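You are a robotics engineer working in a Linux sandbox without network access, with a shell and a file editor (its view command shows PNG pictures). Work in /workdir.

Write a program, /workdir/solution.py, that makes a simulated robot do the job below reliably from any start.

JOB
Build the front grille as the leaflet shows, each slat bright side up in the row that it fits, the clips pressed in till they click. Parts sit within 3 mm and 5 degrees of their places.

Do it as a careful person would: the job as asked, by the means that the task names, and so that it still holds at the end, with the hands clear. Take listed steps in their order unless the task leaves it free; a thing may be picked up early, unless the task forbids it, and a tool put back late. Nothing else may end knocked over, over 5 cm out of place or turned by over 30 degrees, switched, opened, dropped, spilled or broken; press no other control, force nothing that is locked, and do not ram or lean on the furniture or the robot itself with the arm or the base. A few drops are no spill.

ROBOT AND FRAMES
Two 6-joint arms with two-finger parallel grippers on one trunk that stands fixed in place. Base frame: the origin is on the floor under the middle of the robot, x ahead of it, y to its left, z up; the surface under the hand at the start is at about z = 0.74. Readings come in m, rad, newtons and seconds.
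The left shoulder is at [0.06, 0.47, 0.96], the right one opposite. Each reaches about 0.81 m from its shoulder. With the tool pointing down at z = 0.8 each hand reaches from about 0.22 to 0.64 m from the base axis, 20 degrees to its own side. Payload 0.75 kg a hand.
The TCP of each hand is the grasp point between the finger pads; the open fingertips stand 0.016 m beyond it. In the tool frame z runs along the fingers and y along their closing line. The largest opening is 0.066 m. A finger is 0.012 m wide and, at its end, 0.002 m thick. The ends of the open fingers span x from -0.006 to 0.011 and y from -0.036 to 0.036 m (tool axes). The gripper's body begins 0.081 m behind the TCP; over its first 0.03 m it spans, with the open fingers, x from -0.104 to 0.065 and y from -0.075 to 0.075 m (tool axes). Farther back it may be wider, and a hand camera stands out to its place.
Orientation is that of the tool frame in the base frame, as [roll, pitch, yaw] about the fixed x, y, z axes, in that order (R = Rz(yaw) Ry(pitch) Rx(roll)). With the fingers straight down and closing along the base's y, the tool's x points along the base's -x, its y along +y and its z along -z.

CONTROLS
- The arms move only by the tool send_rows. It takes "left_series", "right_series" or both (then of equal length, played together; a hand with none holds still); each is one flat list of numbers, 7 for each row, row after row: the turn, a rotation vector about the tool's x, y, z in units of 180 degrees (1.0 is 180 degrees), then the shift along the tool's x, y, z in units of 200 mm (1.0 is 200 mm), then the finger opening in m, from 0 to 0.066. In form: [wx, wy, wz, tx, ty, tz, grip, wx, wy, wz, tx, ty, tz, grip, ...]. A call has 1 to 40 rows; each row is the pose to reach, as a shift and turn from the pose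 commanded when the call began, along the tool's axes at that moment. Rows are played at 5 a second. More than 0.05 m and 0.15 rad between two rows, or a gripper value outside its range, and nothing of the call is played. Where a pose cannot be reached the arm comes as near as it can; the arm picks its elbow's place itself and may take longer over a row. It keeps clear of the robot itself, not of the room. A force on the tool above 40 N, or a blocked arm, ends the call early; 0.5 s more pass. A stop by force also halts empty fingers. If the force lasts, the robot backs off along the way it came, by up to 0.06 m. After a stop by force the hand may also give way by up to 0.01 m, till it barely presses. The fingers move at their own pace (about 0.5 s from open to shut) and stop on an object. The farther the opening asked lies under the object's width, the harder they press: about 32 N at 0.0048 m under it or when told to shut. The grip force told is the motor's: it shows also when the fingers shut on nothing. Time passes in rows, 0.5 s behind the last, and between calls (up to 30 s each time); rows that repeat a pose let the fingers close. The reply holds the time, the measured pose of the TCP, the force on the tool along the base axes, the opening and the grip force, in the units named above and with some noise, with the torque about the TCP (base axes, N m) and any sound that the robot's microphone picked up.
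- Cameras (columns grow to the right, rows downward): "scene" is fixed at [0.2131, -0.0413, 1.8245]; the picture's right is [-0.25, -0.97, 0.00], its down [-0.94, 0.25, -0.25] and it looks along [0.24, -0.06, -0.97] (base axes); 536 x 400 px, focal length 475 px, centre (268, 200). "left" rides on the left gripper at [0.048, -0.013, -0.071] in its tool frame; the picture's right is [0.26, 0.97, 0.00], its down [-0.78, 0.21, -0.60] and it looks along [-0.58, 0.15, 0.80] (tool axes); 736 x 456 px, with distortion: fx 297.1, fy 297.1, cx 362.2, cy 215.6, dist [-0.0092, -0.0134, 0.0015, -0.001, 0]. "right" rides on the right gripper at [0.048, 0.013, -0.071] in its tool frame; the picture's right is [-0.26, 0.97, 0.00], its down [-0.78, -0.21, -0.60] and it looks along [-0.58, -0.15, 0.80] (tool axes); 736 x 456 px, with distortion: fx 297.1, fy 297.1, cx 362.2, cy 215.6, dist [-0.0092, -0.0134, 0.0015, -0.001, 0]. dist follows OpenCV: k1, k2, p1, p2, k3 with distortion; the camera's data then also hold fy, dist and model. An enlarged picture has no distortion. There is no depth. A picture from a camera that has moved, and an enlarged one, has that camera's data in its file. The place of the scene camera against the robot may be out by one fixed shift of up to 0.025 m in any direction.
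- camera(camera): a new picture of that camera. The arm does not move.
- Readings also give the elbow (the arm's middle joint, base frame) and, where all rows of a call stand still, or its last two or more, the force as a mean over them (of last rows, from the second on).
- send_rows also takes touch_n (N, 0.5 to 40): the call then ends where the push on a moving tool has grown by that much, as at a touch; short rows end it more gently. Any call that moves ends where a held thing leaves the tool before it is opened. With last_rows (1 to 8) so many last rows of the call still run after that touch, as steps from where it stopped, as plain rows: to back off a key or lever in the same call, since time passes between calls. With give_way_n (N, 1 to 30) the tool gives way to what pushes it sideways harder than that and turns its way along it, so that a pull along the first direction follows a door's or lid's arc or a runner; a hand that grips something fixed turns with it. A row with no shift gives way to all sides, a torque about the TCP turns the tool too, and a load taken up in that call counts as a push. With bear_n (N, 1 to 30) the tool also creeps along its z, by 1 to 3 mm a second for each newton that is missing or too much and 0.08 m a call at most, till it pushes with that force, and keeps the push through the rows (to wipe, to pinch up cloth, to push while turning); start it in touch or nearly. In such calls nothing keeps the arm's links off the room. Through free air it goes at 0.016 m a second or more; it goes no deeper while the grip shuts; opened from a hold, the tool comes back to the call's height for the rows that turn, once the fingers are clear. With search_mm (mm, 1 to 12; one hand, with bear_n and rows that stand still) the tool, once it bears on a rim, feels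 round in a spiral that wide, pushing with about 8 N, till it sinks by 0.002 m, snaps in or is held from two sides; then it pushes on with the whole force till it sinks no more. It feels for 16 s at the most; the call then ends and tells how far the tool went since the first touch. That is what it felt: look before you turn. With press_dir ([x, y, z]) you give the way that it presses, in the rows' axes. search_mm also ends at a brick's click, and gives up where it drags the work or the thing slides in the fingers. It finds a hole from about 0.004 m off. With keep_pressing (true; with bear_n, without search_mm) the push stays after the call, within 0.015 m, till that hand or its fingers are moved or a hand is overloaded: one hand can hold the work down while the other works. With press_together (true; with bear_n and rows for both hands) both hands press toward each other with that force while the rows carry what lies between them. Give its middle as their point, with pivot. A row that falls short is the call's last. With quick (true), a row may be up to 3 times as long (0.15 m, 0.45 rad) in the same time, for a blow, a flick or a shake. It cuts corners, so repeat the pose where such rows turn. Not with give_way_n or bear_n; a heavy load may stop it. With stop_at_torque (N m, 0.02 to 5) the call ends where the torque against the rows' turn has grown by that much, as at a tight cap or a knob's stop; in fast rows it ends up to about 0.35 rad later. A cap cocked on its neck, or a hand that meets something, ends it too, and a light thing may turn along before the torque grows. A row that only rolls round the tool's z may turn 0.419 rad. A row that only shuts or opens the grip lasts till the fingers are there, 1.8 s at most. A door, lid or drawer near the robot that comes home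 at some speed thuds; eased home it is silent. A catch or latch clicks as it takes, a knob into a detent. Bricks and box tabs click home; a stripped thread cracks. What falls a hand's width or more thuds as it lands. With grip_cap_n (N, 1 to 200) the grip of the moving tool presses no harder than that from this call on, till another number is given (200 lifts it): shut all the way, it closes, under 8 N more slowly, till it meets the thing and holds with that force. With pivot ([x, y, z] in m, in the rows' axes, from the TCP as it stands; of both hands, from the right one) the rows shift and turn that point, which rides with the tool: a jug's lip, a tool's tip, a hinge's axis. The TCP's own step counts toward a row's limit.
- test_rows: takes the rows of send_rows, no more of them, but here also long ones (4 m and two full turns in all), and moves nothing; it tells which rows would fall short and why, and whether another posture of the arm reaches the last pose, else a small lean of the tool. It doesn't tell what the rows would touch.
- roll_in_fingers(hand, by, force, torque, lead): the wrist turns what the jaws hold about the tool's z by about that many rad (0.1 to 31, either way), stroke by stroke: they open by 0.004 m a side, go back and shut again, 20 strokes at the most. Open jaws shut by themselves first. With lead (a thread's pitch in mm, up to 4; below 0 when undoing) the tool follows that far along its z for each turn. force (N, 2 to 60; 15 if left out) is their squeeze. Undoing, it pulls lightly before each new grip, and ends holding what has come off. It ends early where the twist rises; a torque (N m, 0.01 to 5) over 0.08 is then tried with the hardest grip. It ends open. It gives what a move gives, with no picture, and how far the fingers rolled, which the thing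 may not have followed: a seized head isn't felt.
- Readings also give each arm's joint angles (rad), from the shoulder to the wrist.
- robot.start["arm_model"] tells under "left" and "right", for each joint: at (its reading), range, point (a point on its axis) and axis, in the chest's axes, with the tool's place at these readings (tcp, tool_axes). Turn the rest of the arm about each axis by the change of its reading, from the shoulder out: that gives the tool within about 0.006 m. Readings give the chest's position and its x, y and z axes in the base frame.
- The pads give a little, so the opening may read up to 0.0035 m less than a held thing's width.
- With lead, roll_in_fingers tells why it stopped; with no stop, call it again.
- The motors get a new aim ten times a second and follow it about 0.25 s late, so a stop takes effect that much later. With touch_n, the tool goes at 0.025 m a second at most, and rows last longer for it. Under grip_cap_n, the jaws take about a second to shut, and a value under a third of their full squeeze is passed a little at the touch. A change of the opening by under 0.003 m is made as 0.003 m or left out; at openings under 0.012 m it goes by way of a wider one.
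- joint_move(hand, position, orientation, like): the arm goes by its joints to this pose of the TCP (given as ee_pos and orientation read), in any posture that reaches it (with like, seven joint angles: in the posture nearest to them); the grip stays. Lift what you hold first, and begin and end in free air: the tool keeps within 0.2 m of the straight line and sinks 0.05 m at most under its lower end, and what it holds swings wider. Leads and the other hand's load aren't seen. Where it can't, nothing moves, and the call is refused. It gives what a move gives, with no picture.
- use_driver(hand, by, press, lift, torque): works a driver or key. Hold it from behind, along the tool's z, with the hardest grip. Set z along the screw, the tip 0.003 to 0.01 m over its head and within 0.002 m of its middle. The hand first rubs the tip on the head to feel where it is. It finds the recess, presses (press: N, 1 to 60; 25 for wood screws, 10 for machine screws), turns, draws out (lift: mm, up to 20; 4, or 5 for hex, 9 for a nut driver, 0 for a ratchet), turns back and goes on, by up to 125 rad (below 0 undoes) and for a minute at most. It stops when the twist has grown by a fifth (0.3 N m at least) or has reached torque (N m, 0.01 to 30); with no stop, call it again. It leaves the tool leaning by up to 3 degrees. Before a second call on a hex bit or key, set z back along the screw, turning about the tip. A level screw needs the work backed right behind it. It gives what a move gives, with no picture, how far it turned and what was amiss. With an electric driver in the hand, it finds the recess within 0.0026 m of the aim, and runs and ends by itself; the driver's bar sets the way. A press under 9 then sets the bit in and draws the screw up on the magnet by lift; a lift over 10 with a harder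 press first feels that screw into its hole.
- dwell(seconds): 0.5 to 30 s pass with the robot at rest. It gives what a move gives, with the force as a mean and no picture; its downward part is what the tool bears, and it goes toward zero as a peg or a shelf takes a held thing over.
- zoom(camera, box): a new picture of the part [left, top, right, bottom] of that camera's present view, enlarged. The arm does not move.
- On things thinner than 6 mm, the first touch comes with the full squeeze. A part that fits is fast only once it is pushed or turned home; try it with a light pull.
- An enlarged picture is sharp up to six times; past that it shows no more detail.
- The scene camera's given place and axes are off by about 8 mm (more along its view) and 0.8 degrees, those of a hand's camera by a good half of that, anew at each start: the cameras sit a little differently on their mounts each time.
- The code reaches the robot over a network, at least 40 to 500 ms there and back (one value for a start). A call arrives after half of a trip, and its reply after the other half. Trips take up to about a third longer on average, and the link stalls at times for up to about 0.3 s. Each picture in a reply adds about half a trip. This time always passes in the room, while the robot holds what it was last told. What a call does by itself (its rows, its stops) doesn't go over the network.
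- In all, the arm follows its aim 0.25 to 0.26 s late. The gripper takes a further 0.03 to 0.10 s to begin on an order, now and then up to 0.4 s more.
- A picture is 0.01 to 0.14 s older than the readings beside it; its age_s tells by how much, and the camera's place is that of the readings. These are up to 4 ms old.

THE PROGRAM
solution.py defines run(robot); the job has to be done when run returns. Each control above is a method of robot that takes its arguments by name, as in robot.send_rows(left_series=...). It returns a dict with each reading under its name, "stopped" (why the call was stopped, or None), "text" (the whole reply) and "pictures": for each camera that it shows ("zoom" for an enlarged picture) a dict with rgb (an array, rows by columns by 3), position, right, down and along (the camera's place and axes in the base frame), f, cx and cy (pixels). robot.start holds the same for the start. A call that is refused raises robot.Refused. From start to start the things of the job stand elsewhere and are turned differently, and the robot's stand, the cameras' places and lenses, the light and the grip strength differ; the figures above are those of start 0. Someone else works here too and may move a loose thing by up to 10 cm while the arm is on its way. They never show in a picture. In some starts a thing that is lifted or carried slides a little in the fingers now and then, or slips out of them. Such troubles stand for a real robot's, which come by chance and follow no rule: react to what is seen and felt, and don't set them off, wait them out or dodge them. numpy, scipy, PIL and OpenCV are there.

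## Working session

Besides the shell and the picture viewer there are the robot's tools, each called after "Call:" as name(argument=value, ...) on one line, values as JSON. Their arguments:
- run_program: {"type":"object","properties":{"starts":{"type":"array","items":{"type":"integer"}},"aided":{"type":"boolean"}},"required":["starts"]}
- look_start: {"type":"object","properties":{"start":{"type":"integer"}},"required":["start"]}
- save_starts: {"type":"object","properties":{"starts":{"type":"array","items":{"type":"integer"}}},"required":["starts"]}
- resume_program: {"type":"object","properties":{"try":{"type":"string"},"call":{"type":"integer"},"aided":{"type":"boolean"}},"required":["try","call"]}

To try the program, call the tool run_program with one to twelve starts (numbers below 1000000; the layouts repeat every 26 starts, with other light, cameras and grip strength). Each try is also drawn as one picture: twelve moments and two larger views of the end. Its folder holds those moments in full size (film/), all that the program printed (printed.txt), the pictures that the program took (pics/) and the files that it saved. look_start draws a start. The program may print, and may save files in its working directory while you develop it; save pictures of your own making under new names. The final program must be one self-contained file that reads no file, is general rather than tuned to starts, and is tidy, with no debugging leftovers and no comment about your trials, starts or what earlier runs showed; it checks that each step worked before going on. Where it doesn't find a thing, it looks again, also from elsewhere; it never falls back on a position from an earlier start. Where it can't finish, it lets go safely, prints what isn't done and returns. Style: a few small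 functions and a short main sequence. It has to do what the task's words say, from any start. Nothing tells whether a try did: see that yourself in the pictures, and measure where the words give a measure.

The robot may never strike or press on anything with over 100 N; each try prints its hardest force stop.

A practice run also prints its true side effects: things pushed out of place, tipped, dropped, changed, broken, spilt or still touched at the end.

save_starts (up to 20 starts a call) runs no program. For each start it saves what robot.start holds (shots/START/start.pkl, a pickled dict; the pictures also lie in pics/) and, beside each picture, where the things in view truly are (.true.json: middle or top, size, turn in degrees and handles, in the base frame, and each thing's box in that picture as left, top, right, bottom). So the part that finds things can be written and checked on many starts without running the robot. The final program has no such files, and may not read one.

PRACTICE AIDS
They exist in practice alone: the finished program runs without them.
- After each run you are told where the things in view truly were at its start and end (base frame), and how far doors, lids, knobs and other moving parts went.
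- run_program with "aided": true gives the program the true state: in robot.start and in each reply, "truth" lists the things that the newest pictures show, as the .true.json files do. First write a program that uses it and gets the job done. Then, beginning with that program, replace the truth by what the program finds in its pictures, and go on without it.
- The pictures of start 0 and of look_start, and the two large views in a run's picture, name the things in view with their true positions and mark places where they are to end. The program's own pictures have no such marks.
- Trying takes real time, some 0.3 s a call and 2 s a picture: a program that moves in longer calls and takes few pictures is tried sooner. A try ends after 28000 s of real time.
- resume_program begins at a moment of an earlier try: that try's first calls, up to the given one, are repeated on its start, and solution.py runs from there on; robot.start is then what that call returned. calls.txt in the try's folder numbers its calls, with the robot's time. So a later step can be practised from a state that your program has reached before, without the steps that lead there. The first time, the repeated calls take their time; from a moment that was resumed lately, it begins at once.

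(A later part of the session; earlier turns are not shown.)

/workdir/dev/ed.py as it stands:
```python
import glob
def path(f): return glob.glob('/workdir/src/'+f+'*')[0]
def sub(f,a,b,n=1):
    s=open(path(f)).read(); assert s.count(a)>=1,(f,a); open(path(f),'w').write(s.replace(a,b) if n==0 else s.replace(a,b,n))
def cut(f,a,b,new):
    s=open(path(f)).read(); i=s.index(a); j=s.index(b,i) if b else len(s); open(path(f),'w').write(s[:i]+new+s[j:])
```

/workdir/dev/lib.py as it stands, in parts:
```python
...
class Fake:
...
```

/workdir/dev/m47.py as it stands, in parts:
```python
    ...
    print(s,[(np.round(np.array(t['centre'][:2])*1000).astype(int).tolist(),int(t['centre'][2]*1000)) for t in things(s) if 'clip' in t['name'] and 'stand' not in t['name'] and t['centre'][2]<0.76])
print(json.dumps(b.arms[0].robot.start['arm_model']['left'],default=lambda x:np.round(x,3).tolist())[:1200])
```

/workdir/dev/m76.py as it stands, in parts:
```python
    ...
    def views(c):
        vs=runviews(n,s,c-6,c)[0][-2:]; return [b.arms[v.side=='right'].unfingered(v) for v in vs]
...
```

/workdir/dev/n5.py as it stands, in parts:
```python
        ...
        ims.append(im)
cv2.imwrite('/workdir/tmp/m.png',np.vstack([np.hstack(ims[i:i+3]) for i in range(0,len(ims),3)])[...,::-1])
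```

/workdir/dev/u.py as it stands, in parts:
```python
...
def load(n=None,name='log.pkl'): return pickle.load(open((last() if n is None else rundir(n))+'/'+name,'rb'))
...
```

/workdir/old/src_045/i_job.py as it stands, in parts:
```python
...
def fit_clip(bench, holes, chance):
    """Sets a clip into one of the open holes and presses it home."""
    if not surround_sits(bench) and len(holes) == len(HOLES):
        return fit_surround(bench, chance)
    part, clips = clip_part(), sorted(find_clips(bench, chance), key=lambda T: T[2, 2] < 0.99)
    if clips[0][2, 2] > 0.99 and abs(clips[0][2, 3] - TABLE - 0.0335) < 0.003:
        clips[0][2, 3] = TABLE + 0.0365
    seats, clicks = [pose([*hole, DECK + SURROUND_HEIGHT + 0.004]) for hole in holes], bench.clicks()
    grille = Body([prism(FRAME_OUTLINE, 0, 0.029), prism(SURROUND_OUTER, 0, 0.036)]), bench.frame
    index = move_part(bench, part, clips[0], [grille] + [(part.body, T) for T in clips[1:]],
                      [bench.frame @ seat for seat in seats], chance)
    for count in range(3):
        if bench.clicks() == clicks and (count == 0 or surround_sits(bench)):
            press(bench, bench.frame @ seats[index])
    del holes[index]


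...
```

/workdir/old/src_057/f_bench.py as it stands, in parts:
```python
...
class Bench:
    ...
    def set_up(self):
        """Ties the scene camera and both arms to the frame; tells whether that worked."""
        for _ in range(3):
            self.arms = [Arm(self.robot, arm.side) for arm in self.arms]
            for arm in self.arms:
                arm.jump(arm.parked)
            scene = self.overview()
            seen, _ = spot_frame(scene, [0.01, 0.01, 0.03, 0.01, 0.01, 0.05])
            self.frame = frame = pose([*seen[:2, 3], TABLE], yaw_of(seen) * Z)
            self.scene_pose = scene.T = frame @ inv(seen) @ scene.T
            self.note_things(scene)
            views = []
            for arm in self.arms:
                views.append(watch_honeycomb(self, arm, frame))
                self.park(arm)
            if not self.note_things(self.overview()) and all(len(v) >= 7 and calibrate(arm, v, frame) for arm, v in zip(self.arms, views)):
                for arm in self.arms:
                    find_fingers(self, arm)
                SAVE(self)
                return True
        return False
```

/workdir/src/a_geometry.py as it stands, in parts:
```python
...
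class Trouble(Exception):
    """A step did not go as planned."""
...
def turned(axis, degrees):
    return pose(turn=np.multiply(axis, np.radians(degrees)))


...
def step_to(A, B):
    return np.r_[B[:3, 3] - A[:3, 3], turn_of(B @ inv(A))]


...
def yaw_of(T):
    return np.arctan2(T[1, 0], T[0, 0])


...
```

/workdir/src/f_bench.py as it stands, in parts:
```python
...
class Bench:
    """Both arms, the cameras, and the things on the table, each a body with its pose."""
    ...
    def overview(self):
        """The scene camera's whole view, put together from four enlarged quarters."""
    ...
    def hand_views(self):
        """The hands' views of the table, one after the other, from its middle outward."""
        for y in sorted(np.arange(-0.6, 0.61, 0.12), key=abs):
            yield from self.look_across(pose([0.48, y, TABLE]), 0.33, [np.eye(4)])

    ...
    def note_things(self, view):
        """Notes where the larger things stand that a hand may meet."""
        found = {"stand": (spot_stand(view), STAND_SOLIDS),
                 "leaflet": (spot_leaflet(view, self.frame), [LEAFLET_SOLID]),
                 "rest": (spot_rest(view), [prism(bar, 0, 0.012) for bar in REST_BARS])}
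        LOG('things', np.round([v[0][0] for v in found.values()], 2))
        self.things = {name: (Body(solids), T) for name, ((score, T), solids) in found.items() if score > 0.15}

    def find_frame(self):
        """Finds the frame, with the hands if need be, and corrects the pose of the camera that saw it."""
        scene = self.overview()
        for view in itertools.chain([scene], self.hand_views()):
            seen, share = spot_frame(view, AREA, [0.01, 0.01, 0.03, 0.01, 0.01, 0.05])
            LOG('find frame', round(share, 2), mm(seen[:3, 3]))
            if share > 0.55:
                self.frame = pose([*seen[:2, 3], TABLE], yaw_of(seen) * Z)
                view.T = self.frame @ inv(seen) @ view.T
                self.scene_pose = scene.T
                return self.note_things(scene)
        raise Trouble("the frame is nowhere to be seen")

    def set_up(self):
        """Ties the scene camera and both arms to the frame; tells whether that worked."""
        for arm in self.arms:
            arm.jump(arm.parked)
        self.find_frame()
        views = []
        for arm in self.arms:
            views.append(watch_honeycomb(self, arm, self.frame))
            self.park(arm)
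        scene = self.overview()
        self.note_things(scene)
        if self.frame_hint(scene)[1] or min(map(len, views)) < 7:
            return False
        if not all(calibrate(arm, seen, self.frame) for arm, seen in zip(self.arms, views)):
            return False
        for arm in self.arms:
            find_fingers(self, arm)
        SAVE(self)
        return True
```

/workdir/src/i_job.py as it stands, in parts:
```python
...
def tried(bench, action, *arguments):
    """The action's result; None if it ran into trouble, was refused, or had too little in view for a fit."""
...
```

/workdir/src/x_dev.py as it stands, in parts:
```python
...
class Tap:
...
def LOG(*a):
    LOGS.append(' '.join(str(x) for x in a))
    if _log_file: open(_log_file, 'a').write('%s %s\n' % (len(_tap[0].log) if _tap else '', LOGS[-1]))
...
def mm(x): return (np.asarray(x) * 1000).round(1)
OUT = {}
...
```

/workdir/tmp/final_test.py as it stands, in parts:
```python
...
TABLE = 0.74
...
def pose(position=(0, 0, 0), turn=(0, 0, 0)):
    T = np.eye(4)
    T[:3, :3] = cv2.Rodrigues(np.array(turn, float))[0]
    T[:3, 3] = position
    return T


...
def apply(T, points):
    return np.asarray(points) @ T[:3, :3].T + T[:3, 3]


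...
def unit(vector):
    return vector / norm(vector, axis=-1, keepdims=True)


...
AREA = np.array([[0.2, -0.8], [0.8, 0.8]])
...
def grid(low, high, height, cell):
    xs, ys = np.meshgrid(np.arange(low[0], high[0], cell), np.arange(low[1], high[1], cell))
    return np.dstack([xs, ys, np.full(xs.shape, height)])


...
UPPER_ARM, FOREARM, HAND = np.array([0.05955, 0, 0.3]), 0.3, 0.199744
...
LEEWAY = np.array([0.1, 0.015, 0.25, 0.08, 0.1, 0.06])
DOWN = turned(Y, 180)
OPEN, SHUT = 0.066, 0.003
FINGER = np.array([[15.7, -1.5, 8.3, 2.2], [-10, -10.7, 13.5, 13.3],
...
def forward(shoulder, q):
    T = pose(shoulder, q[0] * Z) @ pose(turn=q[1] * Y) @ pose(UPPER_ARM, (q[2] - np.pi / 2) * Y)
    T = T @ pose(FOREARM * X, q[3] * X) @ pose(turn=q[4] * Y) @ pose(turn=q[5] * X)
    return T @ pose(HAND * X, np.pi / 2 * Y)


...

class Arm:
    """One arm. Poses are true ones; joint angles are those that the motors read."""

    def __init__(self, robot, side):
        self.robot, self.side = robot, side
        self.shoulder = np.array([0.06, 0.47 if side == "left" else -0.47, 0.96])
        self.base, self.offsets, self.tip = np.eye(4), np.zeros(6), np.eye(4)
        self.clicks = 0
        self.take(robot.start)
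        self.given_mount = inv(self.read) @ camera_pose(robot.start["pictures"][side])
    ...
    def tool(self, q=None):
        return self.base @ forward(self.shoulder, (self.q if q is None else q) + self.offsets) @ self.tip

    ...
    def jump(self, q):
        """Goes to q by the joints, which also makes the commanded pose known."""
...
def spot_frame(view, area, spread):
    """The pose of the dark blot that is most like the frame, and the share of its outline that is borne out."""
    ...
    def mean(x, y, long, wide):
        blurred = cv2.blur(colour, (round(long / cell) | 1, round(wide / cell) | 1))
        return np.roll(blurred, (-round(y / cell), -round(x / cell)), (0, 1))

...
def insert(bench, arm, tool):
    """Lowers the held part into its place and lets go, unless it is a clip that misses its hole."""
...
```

```bash
cd /workdir && sed -n 75,190p src/c_arm.py; cat src/x_full.py; cat mk.sh; ls src
```

```text
    def command(self, q):
        """The pose to command so that sag and friction leave the joints at q."""
        reach = norm((forward(self.shoulder, q)[:3, 3] - self.shoulder)[:2])
        sag = np.array([0, 0.038, 0.019, 0, 0.004, 0]) * reach
        friction = np.array([0.005, 0.026 * reach, 0.007, 0.002, 0.003, 0.004])
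        return forward(self.shoulder, q - sag + friction * self.way - self.error)

    def jump(self, q):
        """Goes to q by the joints, which also makes the commanded pose known."""
        self.way, self.error = np.zeros(6), np.zeros(6)
        aim, mirror = self.command(q), -1 if self.side == "left" else 1
        self.take(self.robot.joint_move(
            hand=self.side, position=aim[:3, 3].tolist(),
            orientation=Rotation.from_matrix(aim[:3, :3]).as_euler("xyz").tolist(),
            like=(np.insert(q, 2, 0) * [mirror, 1, 1, 1, mirror, 1, mirror]).tolist()))
        self.aim, self.goal, self.lost = aim, q, False

    def send(self, aims, **options):
        """Plays commanded poses; tells whether all of them were played."""
        rows, last = [], self.aim
        for aim in aims:
            step = step_to(last, aim)
            count = int(max(norm(step[:3]) / 0.048, norm(step[3:]) / 0.145)) + 1
            rows += [stepped(last, step * (k + 1) / count) for k in range(count)]
            last = aim
        for first in range(0, len(rows), 40):
            moves = [inv(self.aim) @ row for row in rows[first:first + 40]]
            series = [[*turn_of(move) / np.pi, *move[:3, 3] / 0.2, self.grip] for move in moves]
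            self.take(self.robot.send_rows(**{self.side + "_series": np.ravel(series).tolist()},
                                           **options))
            self.aim = self.aim @ moves[-1]
            if self.reply["stopped"]:
                self.aim, self.goal, self.lost = self.read, self.q, True
                return False
        return True

    def follow(self, path, rest=None, **options):
        aims = []
        for q in path:
            self.way = np.clip(self.way + (q - self.goal) / 0.002, -1, 1)
            self.goal = q
            aims.append(self.command(q))
        if rest is not None:
            aims.append(aims[-1])
            self.way = rest
        return self.send(aims + [self.command(self.goal)], **options)

    def swing(self, a, b, pace=0.04):
        """Rows of joint angles from a to b that start and end gently."""
        probes = [self.tool(a + (b - a) * t) for t in np.linspace(0, 1, 9)]
        steps = np.array([step_to(A, B) for A, B in zip(probes, probes[1:])])
        size = np.maximum(norm(steps[:, :3], axis=1), 0.3 * norm(steps[:, 3:], axis=1)).max()
        count = int(8 * size / pace) + 1
        shares = np.cumsum([0.5] + [1] * (count - 1) + [0.5]) / count
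        return [a + (b - a) * share for share in shares]

    def line(self, B, pace):
        """Rows of joint angles for a straight move."""
        A = self.tool(self.goal)
        step = step_to(A, B)
        count = int(max(norm(step[:3]), 0.2 * norm(step[3:])) / pace) + 1
        path = [self.solve(stepped(A, step * (k + 1) / count), LEEWAY) for k in range(count)]
        if any(q is None for q in path):
            raise Trouble("a straight move is out of reach")
        return path

    def slide(self, T, pace=0.006):
        return self.follow(self.line(T, pace))

    def settle(self, T, onward):
        """Comes to rest at T with each joint's friction taken up toward the pose onward; tells whether it got there."""
        q, beyond = self.solve(T, LEEWAY), self.solve(onward, LEEWAY)
        if q is None or beyond is None:
            raise Trouble("a pose is out of reach")
        run_up = np.sign(beyond - q) * [0.010, 0.016, 0.012, 0.012, 0.012, 0.016]
        path = [q - run_up * share for share in (1, 1, 0.7, 0.4, 0.15, 0)]
        for count in (1, 2, 3):
            if not self.follow(path, np.clip((beyond - q) / 0.008, -1, 1)):
                return False
            self.error = self.error + (self.q - q) / count
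        LOG('settle', mm(step_to(self.tool(), T)))
        return True

    def close_in(self, target, way):
        """Comes to target() by a smooth move along way, anew if it ends a little off; returns how far off it is."""
        shift = np.zeros(3)
        for count in range(4):
            start = pose(shift - way) @ target()
            ready = self.slide(start) and self.settle(start, pose(way) @ start)
            if not (ready and self.slide(pose(shift) @ target(), 0.005)):
                return np.inf
            miss = step_to(self.tool(), target())[:3]
            weighed = norm(miss @ target()[:3, :3] * [1, 0.5, 1])
            LOG('miss', mm(miss), mm(weighed))
            if not 0.0017 + 0.0005 * count < weighed < 0.008:
                break
            shift += np.clip(0.6 * miss, -0.0015, 0.0015)
        return weighed

    def rest(self):
        self.send([self.aim] * 2)

    def set_grip(self, width, **options):
        self.grip = min(width, OPEN)
        return self.send([self.aim] * 2, **options)

    def look(self, window=None):
        if window is None:
            picture = self.robot.camera(camera=self.side)["pictures"][self.side]
        else:
            picture = self.robot.zoom(camera=self.side, box=list(window))["pictures"]["zoom"]
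        view = View(picture, self.tool() @ self.mount)
        view.q, view.width = self.q, self.width
        return view

    def unfingered(self, view):
_run = run
def run(robot):
    robot = Tap(robot)
    try: _run(robot)
    except Exception:
        import traceback; t = traceback.format_exc(); LOG(t); print(t[-250:])
    finally:
        OUT['log'] = robot.log; pickle.dump(OUT, open('out.pkl', 'wb'))
#!/bin/bash
cd /workdir/src; cat [a-w]_*.py x_dev.py x_$1.py > ../solution.py; python3 -c "import ast;ast.parse(open('../solution.py').read())"
a_geometry.py
b_view.py
c_arm.py
d_calibrate.py
e_parts.py
f_bench.py
g_plan.py
h_hands.py
i_job.py
x_clips.py
x_dev.py
x_drop.py
x_far.py
x_full.py
x_hand.py
x_jam.py
x_look.py
x_noise.py
x_rec.py
x_rec1.py
x_rep.py
x_res.py
x_scene.py
x_side.py
x_slat.py
x_sq.py
x_sur.py
x_survey.py
x_wig.py
```

Call:
save_starts(starts=[3020,3021,3022,3023,3024,3025,3026,3027,3028,3029,3030,3031,3032,3033,3034,3035,3036,3037,3038,3039])

```text
shots/3020: start.pkl, pics/000_scene.true.json, pics/000_right.true.json, pics/000_left.true.json
shots/3021: start.pkl, pics/000_scene.true.json, pics/000_right.true.json, pics/000_left.true.json
shots/3022: start.pkl, pics/000_scene.true.json, pics/000_right.true.json, pics/000_left.true.json
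shots/3023: start.pkl, pics/000_scene.true.json, pics/000_right.true.json, pics/000_left.true.json
shots/3024: start.pkl, pics/000_scene.true.json, pics/000_right.true.json, pics/000_left.true.json
shots/3025: start.pkl, pics/000_scene.true.json, pics/000_right.true.json, pics/000_left.true.json
shots/3026: start.pkl, pics/000_scene.true.json, pics/000_right.true.json, pics/000_left.true.json
shots/3027: start.pkl, pics/000_scene.true.json, pics/000_right.true.json, pics/000_left.true.json
shots/3028: start.pkl, pics/000_scene.true.json, pics/000_right.true.json, pics/000_left.true.json
shots/3029: start.pkl, pics/000_scene.true.json, pics/000_right.true.json, pics/000_left.true.json
shots/3030: start.pkl, pics/000_scene.true.json, pics/000_right.true.json, pics/000_left.true.json
shots/3031: start.pkl, pics/000_scene.true.json, pics/000_right.true.json, pics/000_left.true.json
shots/3032: start.pkl, pics/000_scene.true.json, pics/000_right.true.json, pics/000_left.true.json
shots/3033: start.pkl, pics/000_scene.true.json, pics/000_right.true.json, pics/000_left.true.json
shots/3034: start.pkl, pics/000_scene.true.json, pics/000_right.true.json, pics/000_left.true.json
shots/3035: start.pkl, pics/000_scene.true.json, pics/000_right.true.json, pics/000_left.true.json
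shots/3036: start.pkl, pics/000_scene.true.json, pics/000_right.true.json, pics/000_left.true.json
shots/3037: start.pkl, pics/000_scene.true.json, pics/000_right.true.json, pics/000_left.true.json
shots/3038: start.pkl, pics/000_scene.true.json, pics/000_right.true.json, pics/000_left.true.json
shots/3039: start.pkl, pics/000_scene.true.json, pics/000_right.true.json, pics/000_left.true.json
```

Call:
save_starts(starts=[3040,3041,3042,3043,3044,3045,3046,3047,3048,3049,3050,3051,3052,3053,3054,3055,3056,3057,3058,3059])

```text
shots/3040: start.pkl, pics/000_scene.true.json, pics/000_right.true.json, pics/000_left.true.json
shots/3041: start.pkl, pics/000_scene.true.json, pics/000_right.true.json, pics/000_left.true.json
shots/3042: start.pkl, pics/000_scene.true.json, pics/000_right.true.json, pics/000_left.true.json
shots/3043: start.pkl, pics/000_scene.true.json, pics/000_right.true.json, pics/000_left.true.json
shots/3044: start.pkl, pics/000_scene.true.json, pics/000_right.true.json, pics/000_left.true.json
shots/3045: start.pkl, pics/000_scene.true.json, pics/000_right.true.json, pics/000_left.true.json
shots/3046: start.pkl, pics/000_scene.true.json, pics/000_right.true.json, pics/000_left.true.json
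shots/3047: start.pkl, pics/000_scene.true.json, pics/000_right.true.json, pics/000_left.true.json
shots/3048: start.pkl, pics/000_scene.true.json, pics/000_right.true.json, pics/000_left.true.json
shots/3049: start.pkl, pics/000_scene.true.json, pics/000_right.true.json, pics/000_left.true.json
shots/3050: start.pkl, pics/000_scene.true.json, pics/000_right.true.json, pics/000_left.true.json
shots/3051: start.pkl, pics/000_scene.true.json, pics/000_right.true.json, pics/000_left.true.json
shots/3052: start.pkl, pics/000_scene.true.json, pics/000_right.true.json, pics/000_left.true.json
shots/3053: start.pkl, pics/000_scene.true.json, pics/000_right.true.json, pics/000_left.true.json
shots/3054: start.pkl, pics/000_scene.true.json, pics/000_right.true.json, pics/000_left.true.json
shots/3055: start.pkl, pics/000_scene.true.json, pics/000_right.true.json, pics/000_left.true.json
shots/3056: start.pkl, pics/000_scene.true.json, pics/000_right.true.json, pics/000_left.true.json
shots/3057: start.pkl, pics/000_scene.true.json, pics/000_right.true.json, pics/000_left.true.json
shots/3058: start.pkl, pics/000_scene.true.json, pics/000_right.true.json, pics/000_left.true.json
shots/3059: start.pkl, pics/000_scene.true.json, pics/000_right.true.json, pics/000_left.true.json
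```

Call:
save_starts(starts=[3060,3061,3062,3063,3064,3065,3066,3067,3068,3069,3070,3071,3072,3073,3074,3075,3076,3077,3078,3079])

```text
shots/3060: start.pkl, pics/000_scene.true.json, pics/000_right.true.json, pics/000_left.true.json
shots/3061: start.pkl, pics/000_scene.true.json, pics/000_right.true.json, pics/000_left.true.json
shots/3062: start.pkl, pics/000_scene.true.json, pics/000_right.true.json, pics/000_left.true.json
shots/3063: start.pkl, pics/000_scene.true.json, pics/000_right.true.json, pics/000_left.true.json
shots/3064: start.pkl, pics/000_scene.true.json, pics/000_right.true.json, pics/000_left.true.json
shots/3065: start.pkl, pics/000_scene.true.json, pics/000_right.true.json, pics/000_left.true.json
shots/3066: start.pkl, pics/000_scene.true.json, pics/000_right.true.json, pics/000_left.true.json
shots/3067: start.pkl, pics/000_scene.true.json, pics/000_right.true.json, pics/000_left.true.json
shots/3068: start.pkl, pics/000_scene.true.json, pics/000_right.true.json, pics/000_left.true.json
shots/3069: start.pkl, pics/000_scene.true.json, pics/000_right.true.json, pics/000_left.true.json
shots/3070: start.pkl, pics/000_scene.true.json, pics/000_right.true.json, pics/000_left.true.json
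shots/3071: start.pkl, pics/000_scene.true.json, pics/000_right.true.json, pics/000_left.true.json
shots/3072: start.pkl, pics/000_scene.true.json, pics/000_right.true.json, pics/000_left.true.json
shots/3073: start.pkl, pics/000_scene.true.json, pics/000_right.true.json, pics/000_left.true.json
shots/3074: start.pkl, pics/000_scene.true.json, pics/000_right.true.json, pics/000_left.true.json
shots/3075: start.pkl, pics/000_scene.true.json, pics/000_right.true.json, pics/000_left.true.json
shots/3076: start.pkl, pics/000_scene.true.json, pics/000_right.true.json, pics/000_left.true.json
shots/3077: start.pkl, pics/000_scene.true.json, pics/000_right.true.json, pics/000_left.true.json
shots/3078: start.pkl, pics/000_scene.true.json, pics/000_right.true.json, pics/000_left.true.json
shots/3079: start.pkl, pics/000_scene.true.json, pics/000_right.true.json, pics/000_left.true.json
```

Call:
save_starts(starts=[3080,3081,3082,3083,3084,3085,3086,3087,3088,3089,3090,3091,3092,3093,3094,3095,3096,3097,3098,3099])

```text
shots/3080: start.pkl, pics/000_scene.true.json, pics/000_right.true.json, pics/000_left.true.json
shots/3081: start.pkl, pics/000_scene.true.json, pics/000_right.true.json, pics/000_left.true.json
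shots/3082: start.pkl, pics/000_scene.true.json, pics/000_right.true.json, pics/000_left.true.json
shots/3083: start.pkl, pics/000_scene.true.json, pics/000_right.true.json, pics/000_left.true.json
shots/3084: start.pkl, pics/000_scene.true.json, pics/000_right.true.json, pics/000_left.true.json
shots/3085: start.pkl, pics/000_scene.true.json, pics/000_right.true.json, pics/000_left.true.json
shots/3086: start.pkl, pics/000_scene.true.json, pics/000_right.true.json, pics/000_left.true.json
shots/3087: start.pkl, pics/000_scene.true.json, pics/000_right.true.json, pics/000_left.true.json
shots/3088: start.pkl, pics/000_scene.true.json, pics/000_right.true.json, pics/000_left.true.json
shots/3089: start.pkl, pics/000_scene.true.json, pics/000_right.true.json, pics/000_left.true.json
shots/3090: start.pkl, pics/000_scene.true.json, pics/000_right.true.json, pics/000_left.true.json
shots/3091: start.pkl, pics/000_scene.true.json, pics/000_right.true.json, pics/000_left.true.json
shots/3092: start.pkl, pics/000_scene.true.json, pics/000_right.true.json, pics/000_left.true.json
shots/3093: start.pkl, pics/000_scene.true.json, pics/000_right.true.json, pics/000_left.true.json
shots/3094: start.pkl, pics/000_scene.true.json, pics/000_right.true.json, pics/000_left.true.json
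shots/3095: start.pkl, pics/000_scene.true.json, pics/000_right.true.json, pics/000_left.true.json
shots/3096: start.pkl, pics/000_scene.true.json, pics/000_right.true.json, pics/000_left.true.json
shots/3097: start.pkl, pics/000_scene.true.json, pics/000_right.true.json, pics/000_left.true.json
shots/3098: start.pkl, pics/000_scene.true.json, pics/000_right.true.json, pics/000_left.true.json
shots/3099: start.pkl, pics/000_scene.true.json, pics/000_right.true.json, pics/000_left.true.json
```

```bash
cd /workdir/dev && cat > n12.py <<'E'
from lib import *
D={}
for f in glob.glob('/workdir/runs/*_start*/pics/000_scene.json')+glob.glob('/workdir/shots/*/pics/000_scene.json'):
    s=int(f.split('/')[3].split('start')[-1]); D[s]=json.load(open(f))
def joints(sh,q):
    T=pose(sh,q[0]*Z)@pose(turn=q[1]*Y); tool=forward(sh,q)
    return np.array([sh,apply(T,UPPER_ARM),apply(tool,-HAND*Z),tool[:3,3]])
pts=grid([0.3,-0.7],[0.68,0.6],TABLE,0.03).reshape(-1,3)
def hidden(eye,sh,q):
    J=joints(sh,q); P=np.vstack([np.linspace(a,b,12) for a,b in zip(J,J[1:])])-eye
    rays=unit(pts-eye); d=norm(np.cross(rays[:,None],P),axis=2)
    return (d.min(axis=1)<0.05).mean()
if __name__=='__main__':
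  rows=[]
  for s,p in D.items():
    eye=np.array(p['position']); 
    for sg in (1,-1):
        sh=np.array([0.06,0.47*sg,0.96]); h=hidden(eye,sh,[1.5*sg,0.3,1.2,0,1.5,0])
        if h>0.01:
            alts=[hidden(eye,sh,[q0*sg,q1,q2,0,q4,0]) for q0,q1,q2,q4 in [(2,0.3,1.2,1.5),(1.5,0.7,1.4,1.0),(2,0.7,1.4,1.0),(1.5,0.9,1.0,1.2),(2,0.9,1.0,1.2),(1.5,-1.2,2.3,1.5),(2,-1.2,2.3,1.5),(0.8,-1.2,2.3,1.5),(0.8,-0.6,2.0,1.5)]]
            rows.append((h,s,eye.round(2),int(np.degrees(np.arccos(-p['along'][2]))),alts))
  rows.sort(key=lambda r:-r[0]); print(len(D),len(rows))
  for h,s,e,t,a in rows[:32]: print('%5d %2d'%(s,s%26),e,t,'%2.0f |'%(100*h),' '.join('%2.0f'%(100*x) for x in a))
  for q in [(1.5,0.3,1.2,1.5),(1.5,0.7,1.4,1.0),(1.5,0.9,1.0,1.2),(1.5,-1.2,2.3,1.5)]: print(joints(np.array([0.06,0.47,0.96]),[*q[:3],0,q[3],0]).round(2).tolist())
E
python3 n12.py
```

```text
282 11
 1084 18 [-0.53 -1.23  1.79] 57 34 | 23 21  3 15  0 48 31 39 42
 3009 19 [-0.25 -1.    1.72] 50 29 |  3  7  0  3  0 26 20 29 44
 1039 25 [-0.51 -1.67  2.18] 53 26 |  2  7  0  4  0 16 12 20 33
 3059 17 [ 0.01 -0.92  1.48] 52 17 |  0  0  0  0  0  3 10 14 64
 3025  9 [-0.53  0.67  1.58] 58 15 | 16 11  8  8  5 45 35 35 22
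   49 23 [-0.79 -1.11  1.83] 59 14 | 35 24 14 21  8 42 31 35 25
  145 15 [-0.24  1.27  1.97] 49 10 |  0  1  0  0  0  5  7 10 29
 3020  4 [-0.33 -0.71  1.98] 40  7 |  1  2  0  0  0 11 15 10 23
 1059 19 [-0.37  0.93  2.08] 44  7 |  0  1  0  0  0 10 12 10 23
  129 25 [-0.23 -1.19  2.09] 46  6 |  0  0  0  0  0  1  5  5 19
  111  7 [-0.27 -0.63  2.02] 36  3 |  0  0  0  0  0  4 10  5 17
[[0.06, 0.47, 0.96], [0.07, 0.62, 1.23], [0.09, 0.91, 1.25], [0.09, 0.94, 1.05]]
[[0.06, 0.47, 0.96], [0.08, 0.71, 1.15], [0.1, 0.97, 1.0], [0.1, 0.97, 0.8]]
[[0.06, 0.47, 0.96], [0.08, 0.74, 1.1], [0.1, 1.02, 1.0], [0.1, 1.03, 0.8]]
[[0.06, 0.47, 0.96], [0.04, 0.21, 1.12], [0.06, 0.48, 1.26], [0.07, 0.58, 1.09]]
```

```bash
cd /workdir/dev && cat > n13.py <<'E'
from n12 import *
C=[(1.5,0.3,1.2,1.5),(2,0.6,1.1,1.3),(2,0.7,1.0,1.3),(2,0.8,0.9,1.3),(2,0.9,0.8,1.3),(1.8,0.8,0.9,1.3),(2.3,0.7,1.0,1.3),(2.3,0.8,0.9,1.3)]
for s in (1084,3009,1039,3059,3025,49,145,3020,1059,129,111):
    eye=np.array(D[s]['position']); sg=np.sign(eye[1]); sh=np.array([0.06,0.47*sg,0.96])
    print(s,' '.join('%2.0f'%(100*hidden(eye,sh,[q0*sg,q1,q2,0,q4,0])) for q0,q1,q2,q4 in C))
for q in C: print(joints(np.array([0.06,0.47,0.96]),[*q[:3],0,q[3],0]).round(2).tolist())
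ims=[]
for s in (3009,3059,3025,49,145,1039):
    f=(glob.glob(f'/workdir/shots/{s}/pics/000_scene.png')+glob.glob(f'/workdir/runs/*_start{s}/pics/000_scene.png'))[0]
    im=cv2.imread(f); cv2.putText(im,str(s),(5,20),0,0.6,(0,0,255),2); ims.append(cv2.resize(im,(500,373)))
cv2.imwrite('/workdir/tmp/m.png',np.vstack([np.hstack(ims[:3]),np.hstack(ims[3:])]))
m=pickle.load(open('/workdir/shots/0/start.pkl','rb'))['arm_model']['left']; print(str(m)[:700])
E
python3 n13.py
```

```text
1084 34  6  3  2  0  8  0  0
3009 29  0  0  0  0  0  0  0
1039 26  0  0  0  0  0  0  0
3059 17  0  0  0  0  0  0  0
3025 15 11  8  6  5  8  6  5
49 14 21 16 12  9 19  6  4
145 10  0  0  0  0  0  0  0
3020  7  0  0  0  0  0  0  0
1059  7  0  0  0  0  0  0  0
129  6  0  0  0  0  0  0  0
111  3  0  0  0  0  0  0  0
[[0.06, 0.47, 0.96], [0.07, 0.62, 1.23], [0.09, 0.91, 1.25], [0.09, 0.94, 1.05]]
[[0.06, 0.47, 0.96], [-0.03, 0.67, 1.17], [-0.15, 0.94, 1.14], [-0.17, 0.96, 0.94]]
[[0.06, 0.47, 0.96], [-0.04, 0.69, 1.15], [-0.16, 0.96, 1.11], [-0.17, 0.98, 0.91]]
[[0.06, 0.47, 0.96], [-0.05, 0.7, 1.13], [-0.17, 0.97, 1.09], [-0.18, 1.0, 0.89]]
[[0.06, 0.47, 0.96], [-0.05, 0.72, 1.1], [-0.18, 0.99, 1.06], [-0.19, 1.01, 0.86]]
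[[0.06, 0.47, 0.96], [0.0, 0.72, 1.13], [-0.07, 1.01, 1.09], [-0.07, 1.04, 0.89]]
[[0.06, 0.47, 0.96], [-0.1, 0.65, 1.15], [-0.3, 0.87, 1.11], [-0.32, 0.89, 0.91]]
[[0.06, 0.47, 0.96], [-0.11, 0.66, 1.13], [-0.31, 0.88, 1.09], [-0.33, 0.9, 0.89]]
{'at': [0.93811, 0.4489, 0.0, 1.12015, 0.0014, 1.59663, 0.93201], 'range': [[-3.05433, 3.05433], [-1.81514, 1.22173], [0.0, 0.0], [0.03491, 3.10669], [-3.05433, 3.05433], [-1.8326, 2.19911], [-3.05433, 3.05433]], 'point': [[0.06, 0.47, -0.048], [0.06, 0.47, 0.0], [0.06, 0.47, 0.0], [0.1687, 0.3217, 0.2444], [0.287, 0.1605, 0.2448], [0.3461, 0.0798, 0.2449], [0.3445, 0.0818, 0.1402]], 'axis': [[0.0, 0.0, -1.0], [0.8064, 0.5914, 0.0], [0.0, 0.0, 0.0], [0.8064, 0.5914, 0.0], [-0.5914, 0.8064, -0.0017], [0.8064, 0.5914, -0.0013], [0.0153, -0.0187, 0.9997]], 'slides': [False, False, False, False, False, False, False], 'tcp': [0.3432, 0.0835, 0.0452], 'tool_axes': [[-0.9999, 0.0051, 0.0146], [0.00
```

View /workdir/tmp/m.png

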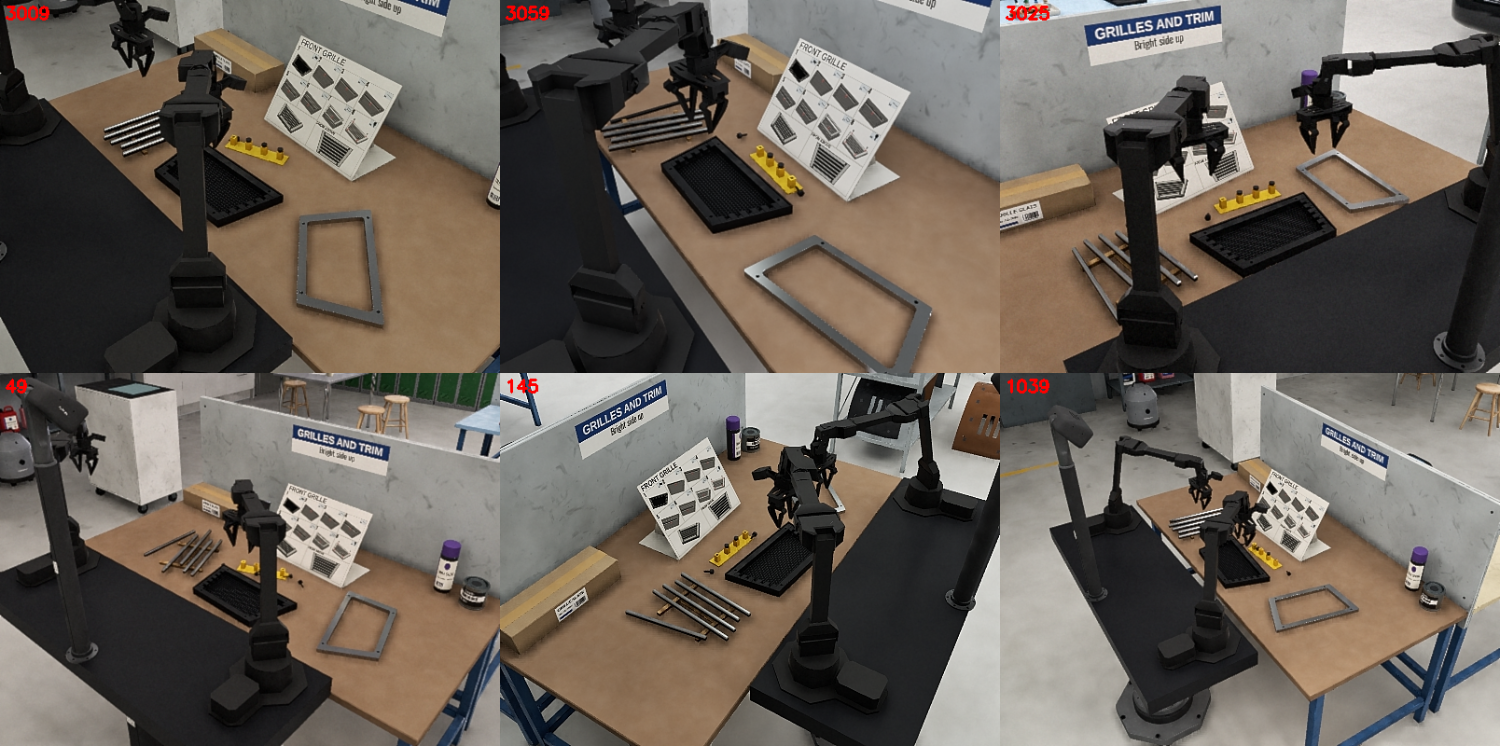

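```bash
cd /workdir && grep -h "find frame" runs/0{57,64,65,67,68,69,70}_*/log.txt | awk '{print $4}' | sort | uniq -c | tr -s ' \n' ' '; echo; grep -H "find frame" runs/0*/log.txt | tr -d '[]' | awk '$4<0.85 || $7>765 || $7<715' | cut -c1-90 | tail -22; cat src/x_scene.py | head -30; grep -n "^AREA" src/*.py; grep -n "parked" src/[a-w]*.py
```

```text
 1 0.56 2 0.61 1 0.72 5 0.98 3 0.99 50 1.0 
runs/064_start1028/log.txt:6 find frame 1.0 394.9 -53.3 766.8
runs/064_start1043/log.txt:6 find frame 1.0 444.  -83.2 766.7
runs/065_start1039/log.txt:6 find frame 0.72 443.5 -15.5 745.5
runs/070_start1084/log.txt:6 find frame 0.56 443.4 397.6 724.2
runs/070_start1084/log.txt:46 find frame 0.61 621.3 695.4 531.8
runs/070_start1084/log.txt:86 find frame 0.61 623.5 698.4 529.9
def run(robot):
    robot = Tap(robot); bench = Bench(robot)
    bench.overview()
    pickle.dump(dict(truth=robot.start['truth'] + robot.truth, scene=bench.scene_pose), open('out.pkl', 'wb'))
src/b_view.py:3:AREA = np.array([[0.2, -0.8], [0.8, 0.8]])
src/c_arm.py:54:        self.parked = np.array([1.5 * np.sign(self.shoulder[1]), 0.3, 1.2, 0, 1.5, 0])
src/f_bench.py:79:            if norm(arm.goal - arm.parked) > 0.01:
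src/f_bench.py:80:                self.travel(arm, arm.parked)
src/f_bench.py:234:            arm.jump(arm.parked)
```

```bash
cd /workdir && python3 - <<'E'
import sys; sys.path.insert(0,'dev')
from ed import sub
sub('c','''DOWN = turned(Y, 180)
''','''PARKS = np.array([[1.5, 0.3, 1.2, 0, 1.5, 0], [2.3, 0.7, 0.85, 0, 1.45, 0]])
DOWN = turned(Y, 180)
''')
sub('c','''class Arm:
''','''def hidden_share(shoulder, eye, q):
    """How much of the table an arm at q hides from a camera at eye."""
    tool, elbow = forward(shoulder, q), apply(pose(shoulder, q[0] * Z) @ pose(turn=q[1] * Y), UPPER_ARM)
    joints = np.array([shoulder, elbow, apply(tool, -HAND * Z), tool[:3, 3]])
    links = np.linspace(joints[:-1], joints[1:], 12).reshape(-1, 3)
    rays = unit(grid([0.3, -0.7], [0.68, 0.6], TABLE, 0.03).reshape(-1, 1, 3) - eye)
    return (norm(np.cross(rays, links - eye), axis=2).min(axis=1) < 0.05).mean()


class Arm:
''')
sub('c','''        self.parked = np.array([1.5 * np.sign(self.shoulder[1]), 0.3, 1.2, 0, 1.5, 0])
''','''        self.parks = PARKS * [np.sign(self.shoulder[1]), 1, 1, 1, 1, 1]
        self.parked = min(self.parks, key=partial(hidden_share, self.shoulder, robot.start["pictures"]["scene"]["position"]))
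''')
sub('c','''        self.parks = PARKS * [np.sign(self.shoulder[1]), 1, 1, 1, 1, 1]
        self.parked = min(self.parks, key=partial(hidden_share, self.shoulder, robot.start["pictures"]["scene"]["position"]))
''','''        self.parks, eye = PARKS * [np.sign(self.shoulder[1]), 1, 1, 1, 1, 1], robot.start["pictures"]["scene"]["position"]
        self.parked = min(self.parks, key=partial(hidden_share, self.shoulder, eye))
''')
sub('c','''        self.parks, eye = PARKS * [np.sign(self.shoulder[1]), 1, 1, 1, 1, 1], robot.start["pictures"]["scene"]["position"]
''','''        self.parks = PARKS * [np.sign(self.shoulder[1]), 1, 1, 1, 1, 1]
        eye = robot.start["pictures"]["scene"]["position"]
''')
s=open('src/f_bench.py').read()
a=s.index('    def find_frame(self):'); b=s.index('        views = []\n        for arm in self.arms:\n            views.append(watch')
s=s[:a]+'''    def find_frame(self, misled):
        """Finds the frame, with the hands if need be, and brings the scene camera into line with it."""
        scene, spread = self.overview(), [0.01, 0.01, 0.03, 0.01, 0.01, 0.05]
        for view in itertools.islice(itertools.chain([scene], self.hand_views()), misled, None):
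            seen, share = spot_frame(view, AREA, spread)
            LOG('find frame', round(share, 2), mm(seen[:3, 3]))
            if share > 0.7:
                break
        else:
            raise Trouble("the frame is nowhere to be seen")
        self.frame = pose([*seen[:2, 3], TABLE], yaw_of(seen) * Z)
        seen, share = spot_frame(scene, self.frame[:2, 3] + [[-0.33], [0.33]], spread)
        LOG('tie', round(share, 2), mm(step_to(seen, self.frame)))
        if share > 0.5 and norm(step_to(seen, self.frame) * [1, 1, 1, 0, 0, 0.3]) < 0.1:
            scene.T = self.scene_pose = self.frame @ inv(seen) @ scene.T
        self.note_things(scene)

    def set_up(self, misled):
        """Ties the cameras and arms to the frame, not trusting the first misled views; tells whether that worked."""
        for arm in self.arms:
            arm.jump(arm.parks[0])
        self.find_frame(misled)
'''+s[b:]
open('src/f_bench.py','w').write(s)
sub('i','''    for _ in range(3):
        bench = Bench(robot)
        if tried(bench, Bench.set_up):''','''    for count in range(3):
        bench = Bench(robot)
        if tried(bench, Bench.set_up, count):''')
E
grep -n "def unit" -A3 src/a_geometry.py; cat src/x_dev.py | head -50; cat > src/x_setup.py <<'E'
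def run(robot):
    robot = Tap(robot)
    for misled in (1, 2, 0):
        bench = Bench(robot)
        ok = tried(bench, Bench.set_up, misled)
        print(misled, ok, [a.parked[0] for a in bench.arms], sorted(bench.things), mm(bench.frame[:2, 3]) if bench.frame is not None else None)
    OUT['log'] = robot.log; pickle.dump(OUT, open('out.pkl', 'wb'))
E
./mk.sh setup; cd dev; python3 - <<'E'
from lib import *
for s in (3009,3025,3059,3020,3000):
    f=Fake(s); f.start=pickle.load(open(f'/workdir/shots/{s}/start.pkl','rb'))
    print(s,[(Arm(f,side).parked[0],[round(hidden_share(Arm(f,side).shoulder,f.start['pictures']['scene']['position'],q),2) for q in Arm(f,side).parks]) for side in ('left','right')])
E
```

```text
64:def unit(vector):
65-    return vector / norm(vector, axis=-1, keepdims=True)
66-
67-
import pickle
np.set_printoptions(precision=4, suppress=True, linewidth=200)
class Tap:
    def __init__(s, robot): s.robot, s.start, s.log = robot, robot.start, []; s.Refused = robot.Refused; s.truth = robot.start.get('truth'); _tap[:] = [s]; globals()['_log_file'] = 'log.txt'
    def __getattr__(s, name):
        def call(**kw):
            r = getattr(s.robot, name)(**kw)
            s.log.append((name, kw, {k: v for k, v in r.items() if k != 'pictures'})); s.pictures = r.get('pictures')
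            if r.get('stopped'): LOG('STOP', name, r['stopped'])
            if r.get('truth'): s.truth = r['truth']
            return r
        return call
def tool(p, yaw=0, lean=0, leandir=0):
    a = np.radians(leandir)
    return pose(p, np.radians(lean) * np.array([np.sin(a), -np.cos(a), 0])) @ turned(Z, yaw) @ DOWN
def park(arm):
    s = np.sign(arm.shoulder[1]); return np.array([s * 1.07, -0.1, 1.6, 0, 1.5, 0])
def slim(v):
    d = dict(v.__dict__); d.pop('rgb'); d.pop('light'); d.pop('warmth'); return d
LOGS = []
def LOG(*a):
    LOGS.append(' '.join(str(x) for x in a))
    if _log_file: open(_log_file, 'a').write('%s %s\n' % (len(_tap[0].log) if _tap else '', LOGS[-1]))
_log_file = None; _tap = []
def mm(x): return (np.asarray(x) * 1000).round(1)
OUT = {}
def SAVE(b): OUT['cal'] = {a.side: dict(base=a.base, offsets=a.offsets, mount=a.mount, tip=a.tip) for a in b.arms}; OUT['frame'] = b.frame; OUT['scene'] = b.scene_pose; OUT['given'] = {a.side: a.given_mount for a in b.arms}; OUT['shape'] = b.robot.start['pictures']['scene']['rgb'].shape
def truth(b, name):
    return [t for t in b.robot.truth or [] if name in t['name']]
def PEEK(arm):
    arm.look(); n = 'clip' if arm.load.body.radius < 0.05 else 'surround' if len(arm.load.twins) == 1 else 'grille slat'
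    OUT.setdefault('peeks', []).append((len(arm.robot.log), arm.side, arm.tool(), arm.held, n, arm.robot.truth))
def NAME(b, work):
    if hasattr(work, 'keywords'): return 'slat %d' % (work.keywords['row'] + 1)
    return {'fit_surround': 'the surround', 'return_stand': 'the stand'}.get(work.__name__, 'clip %d' % (5 - len(b.holes)))
3009 [(np.float64(1.5), [np.float64(0.0), np.float64(0.0)]), (np.float64(-2.3), [np.float64(0.29), np.float64(0.0)])]
3025 [(np.float64(2.3), [np.float64(0.15), np.float64(0.06)]), (np.float64(-1.5), [np.float64(0.0), np.float64(0.0)])]
3059 [(np.float64(1.5), [np.float64(0.0), np.float64(0.0)]), (np.float64(-2.3), [np.float64(0.17), np.float64(0.0)])]
3020 [(np.float64(1.5), [np.float64(0.0), np.float64(0.0)]), (np.float64(-2.3), [np.float64(0.07), np.float64(0.0)])]
3000 [(np.float64(1.5), [np.float64(0.0), np.float64(0.0)]), (np.float64(-1.5), [np.float64(0.0), np.float64(0.0)])]
```

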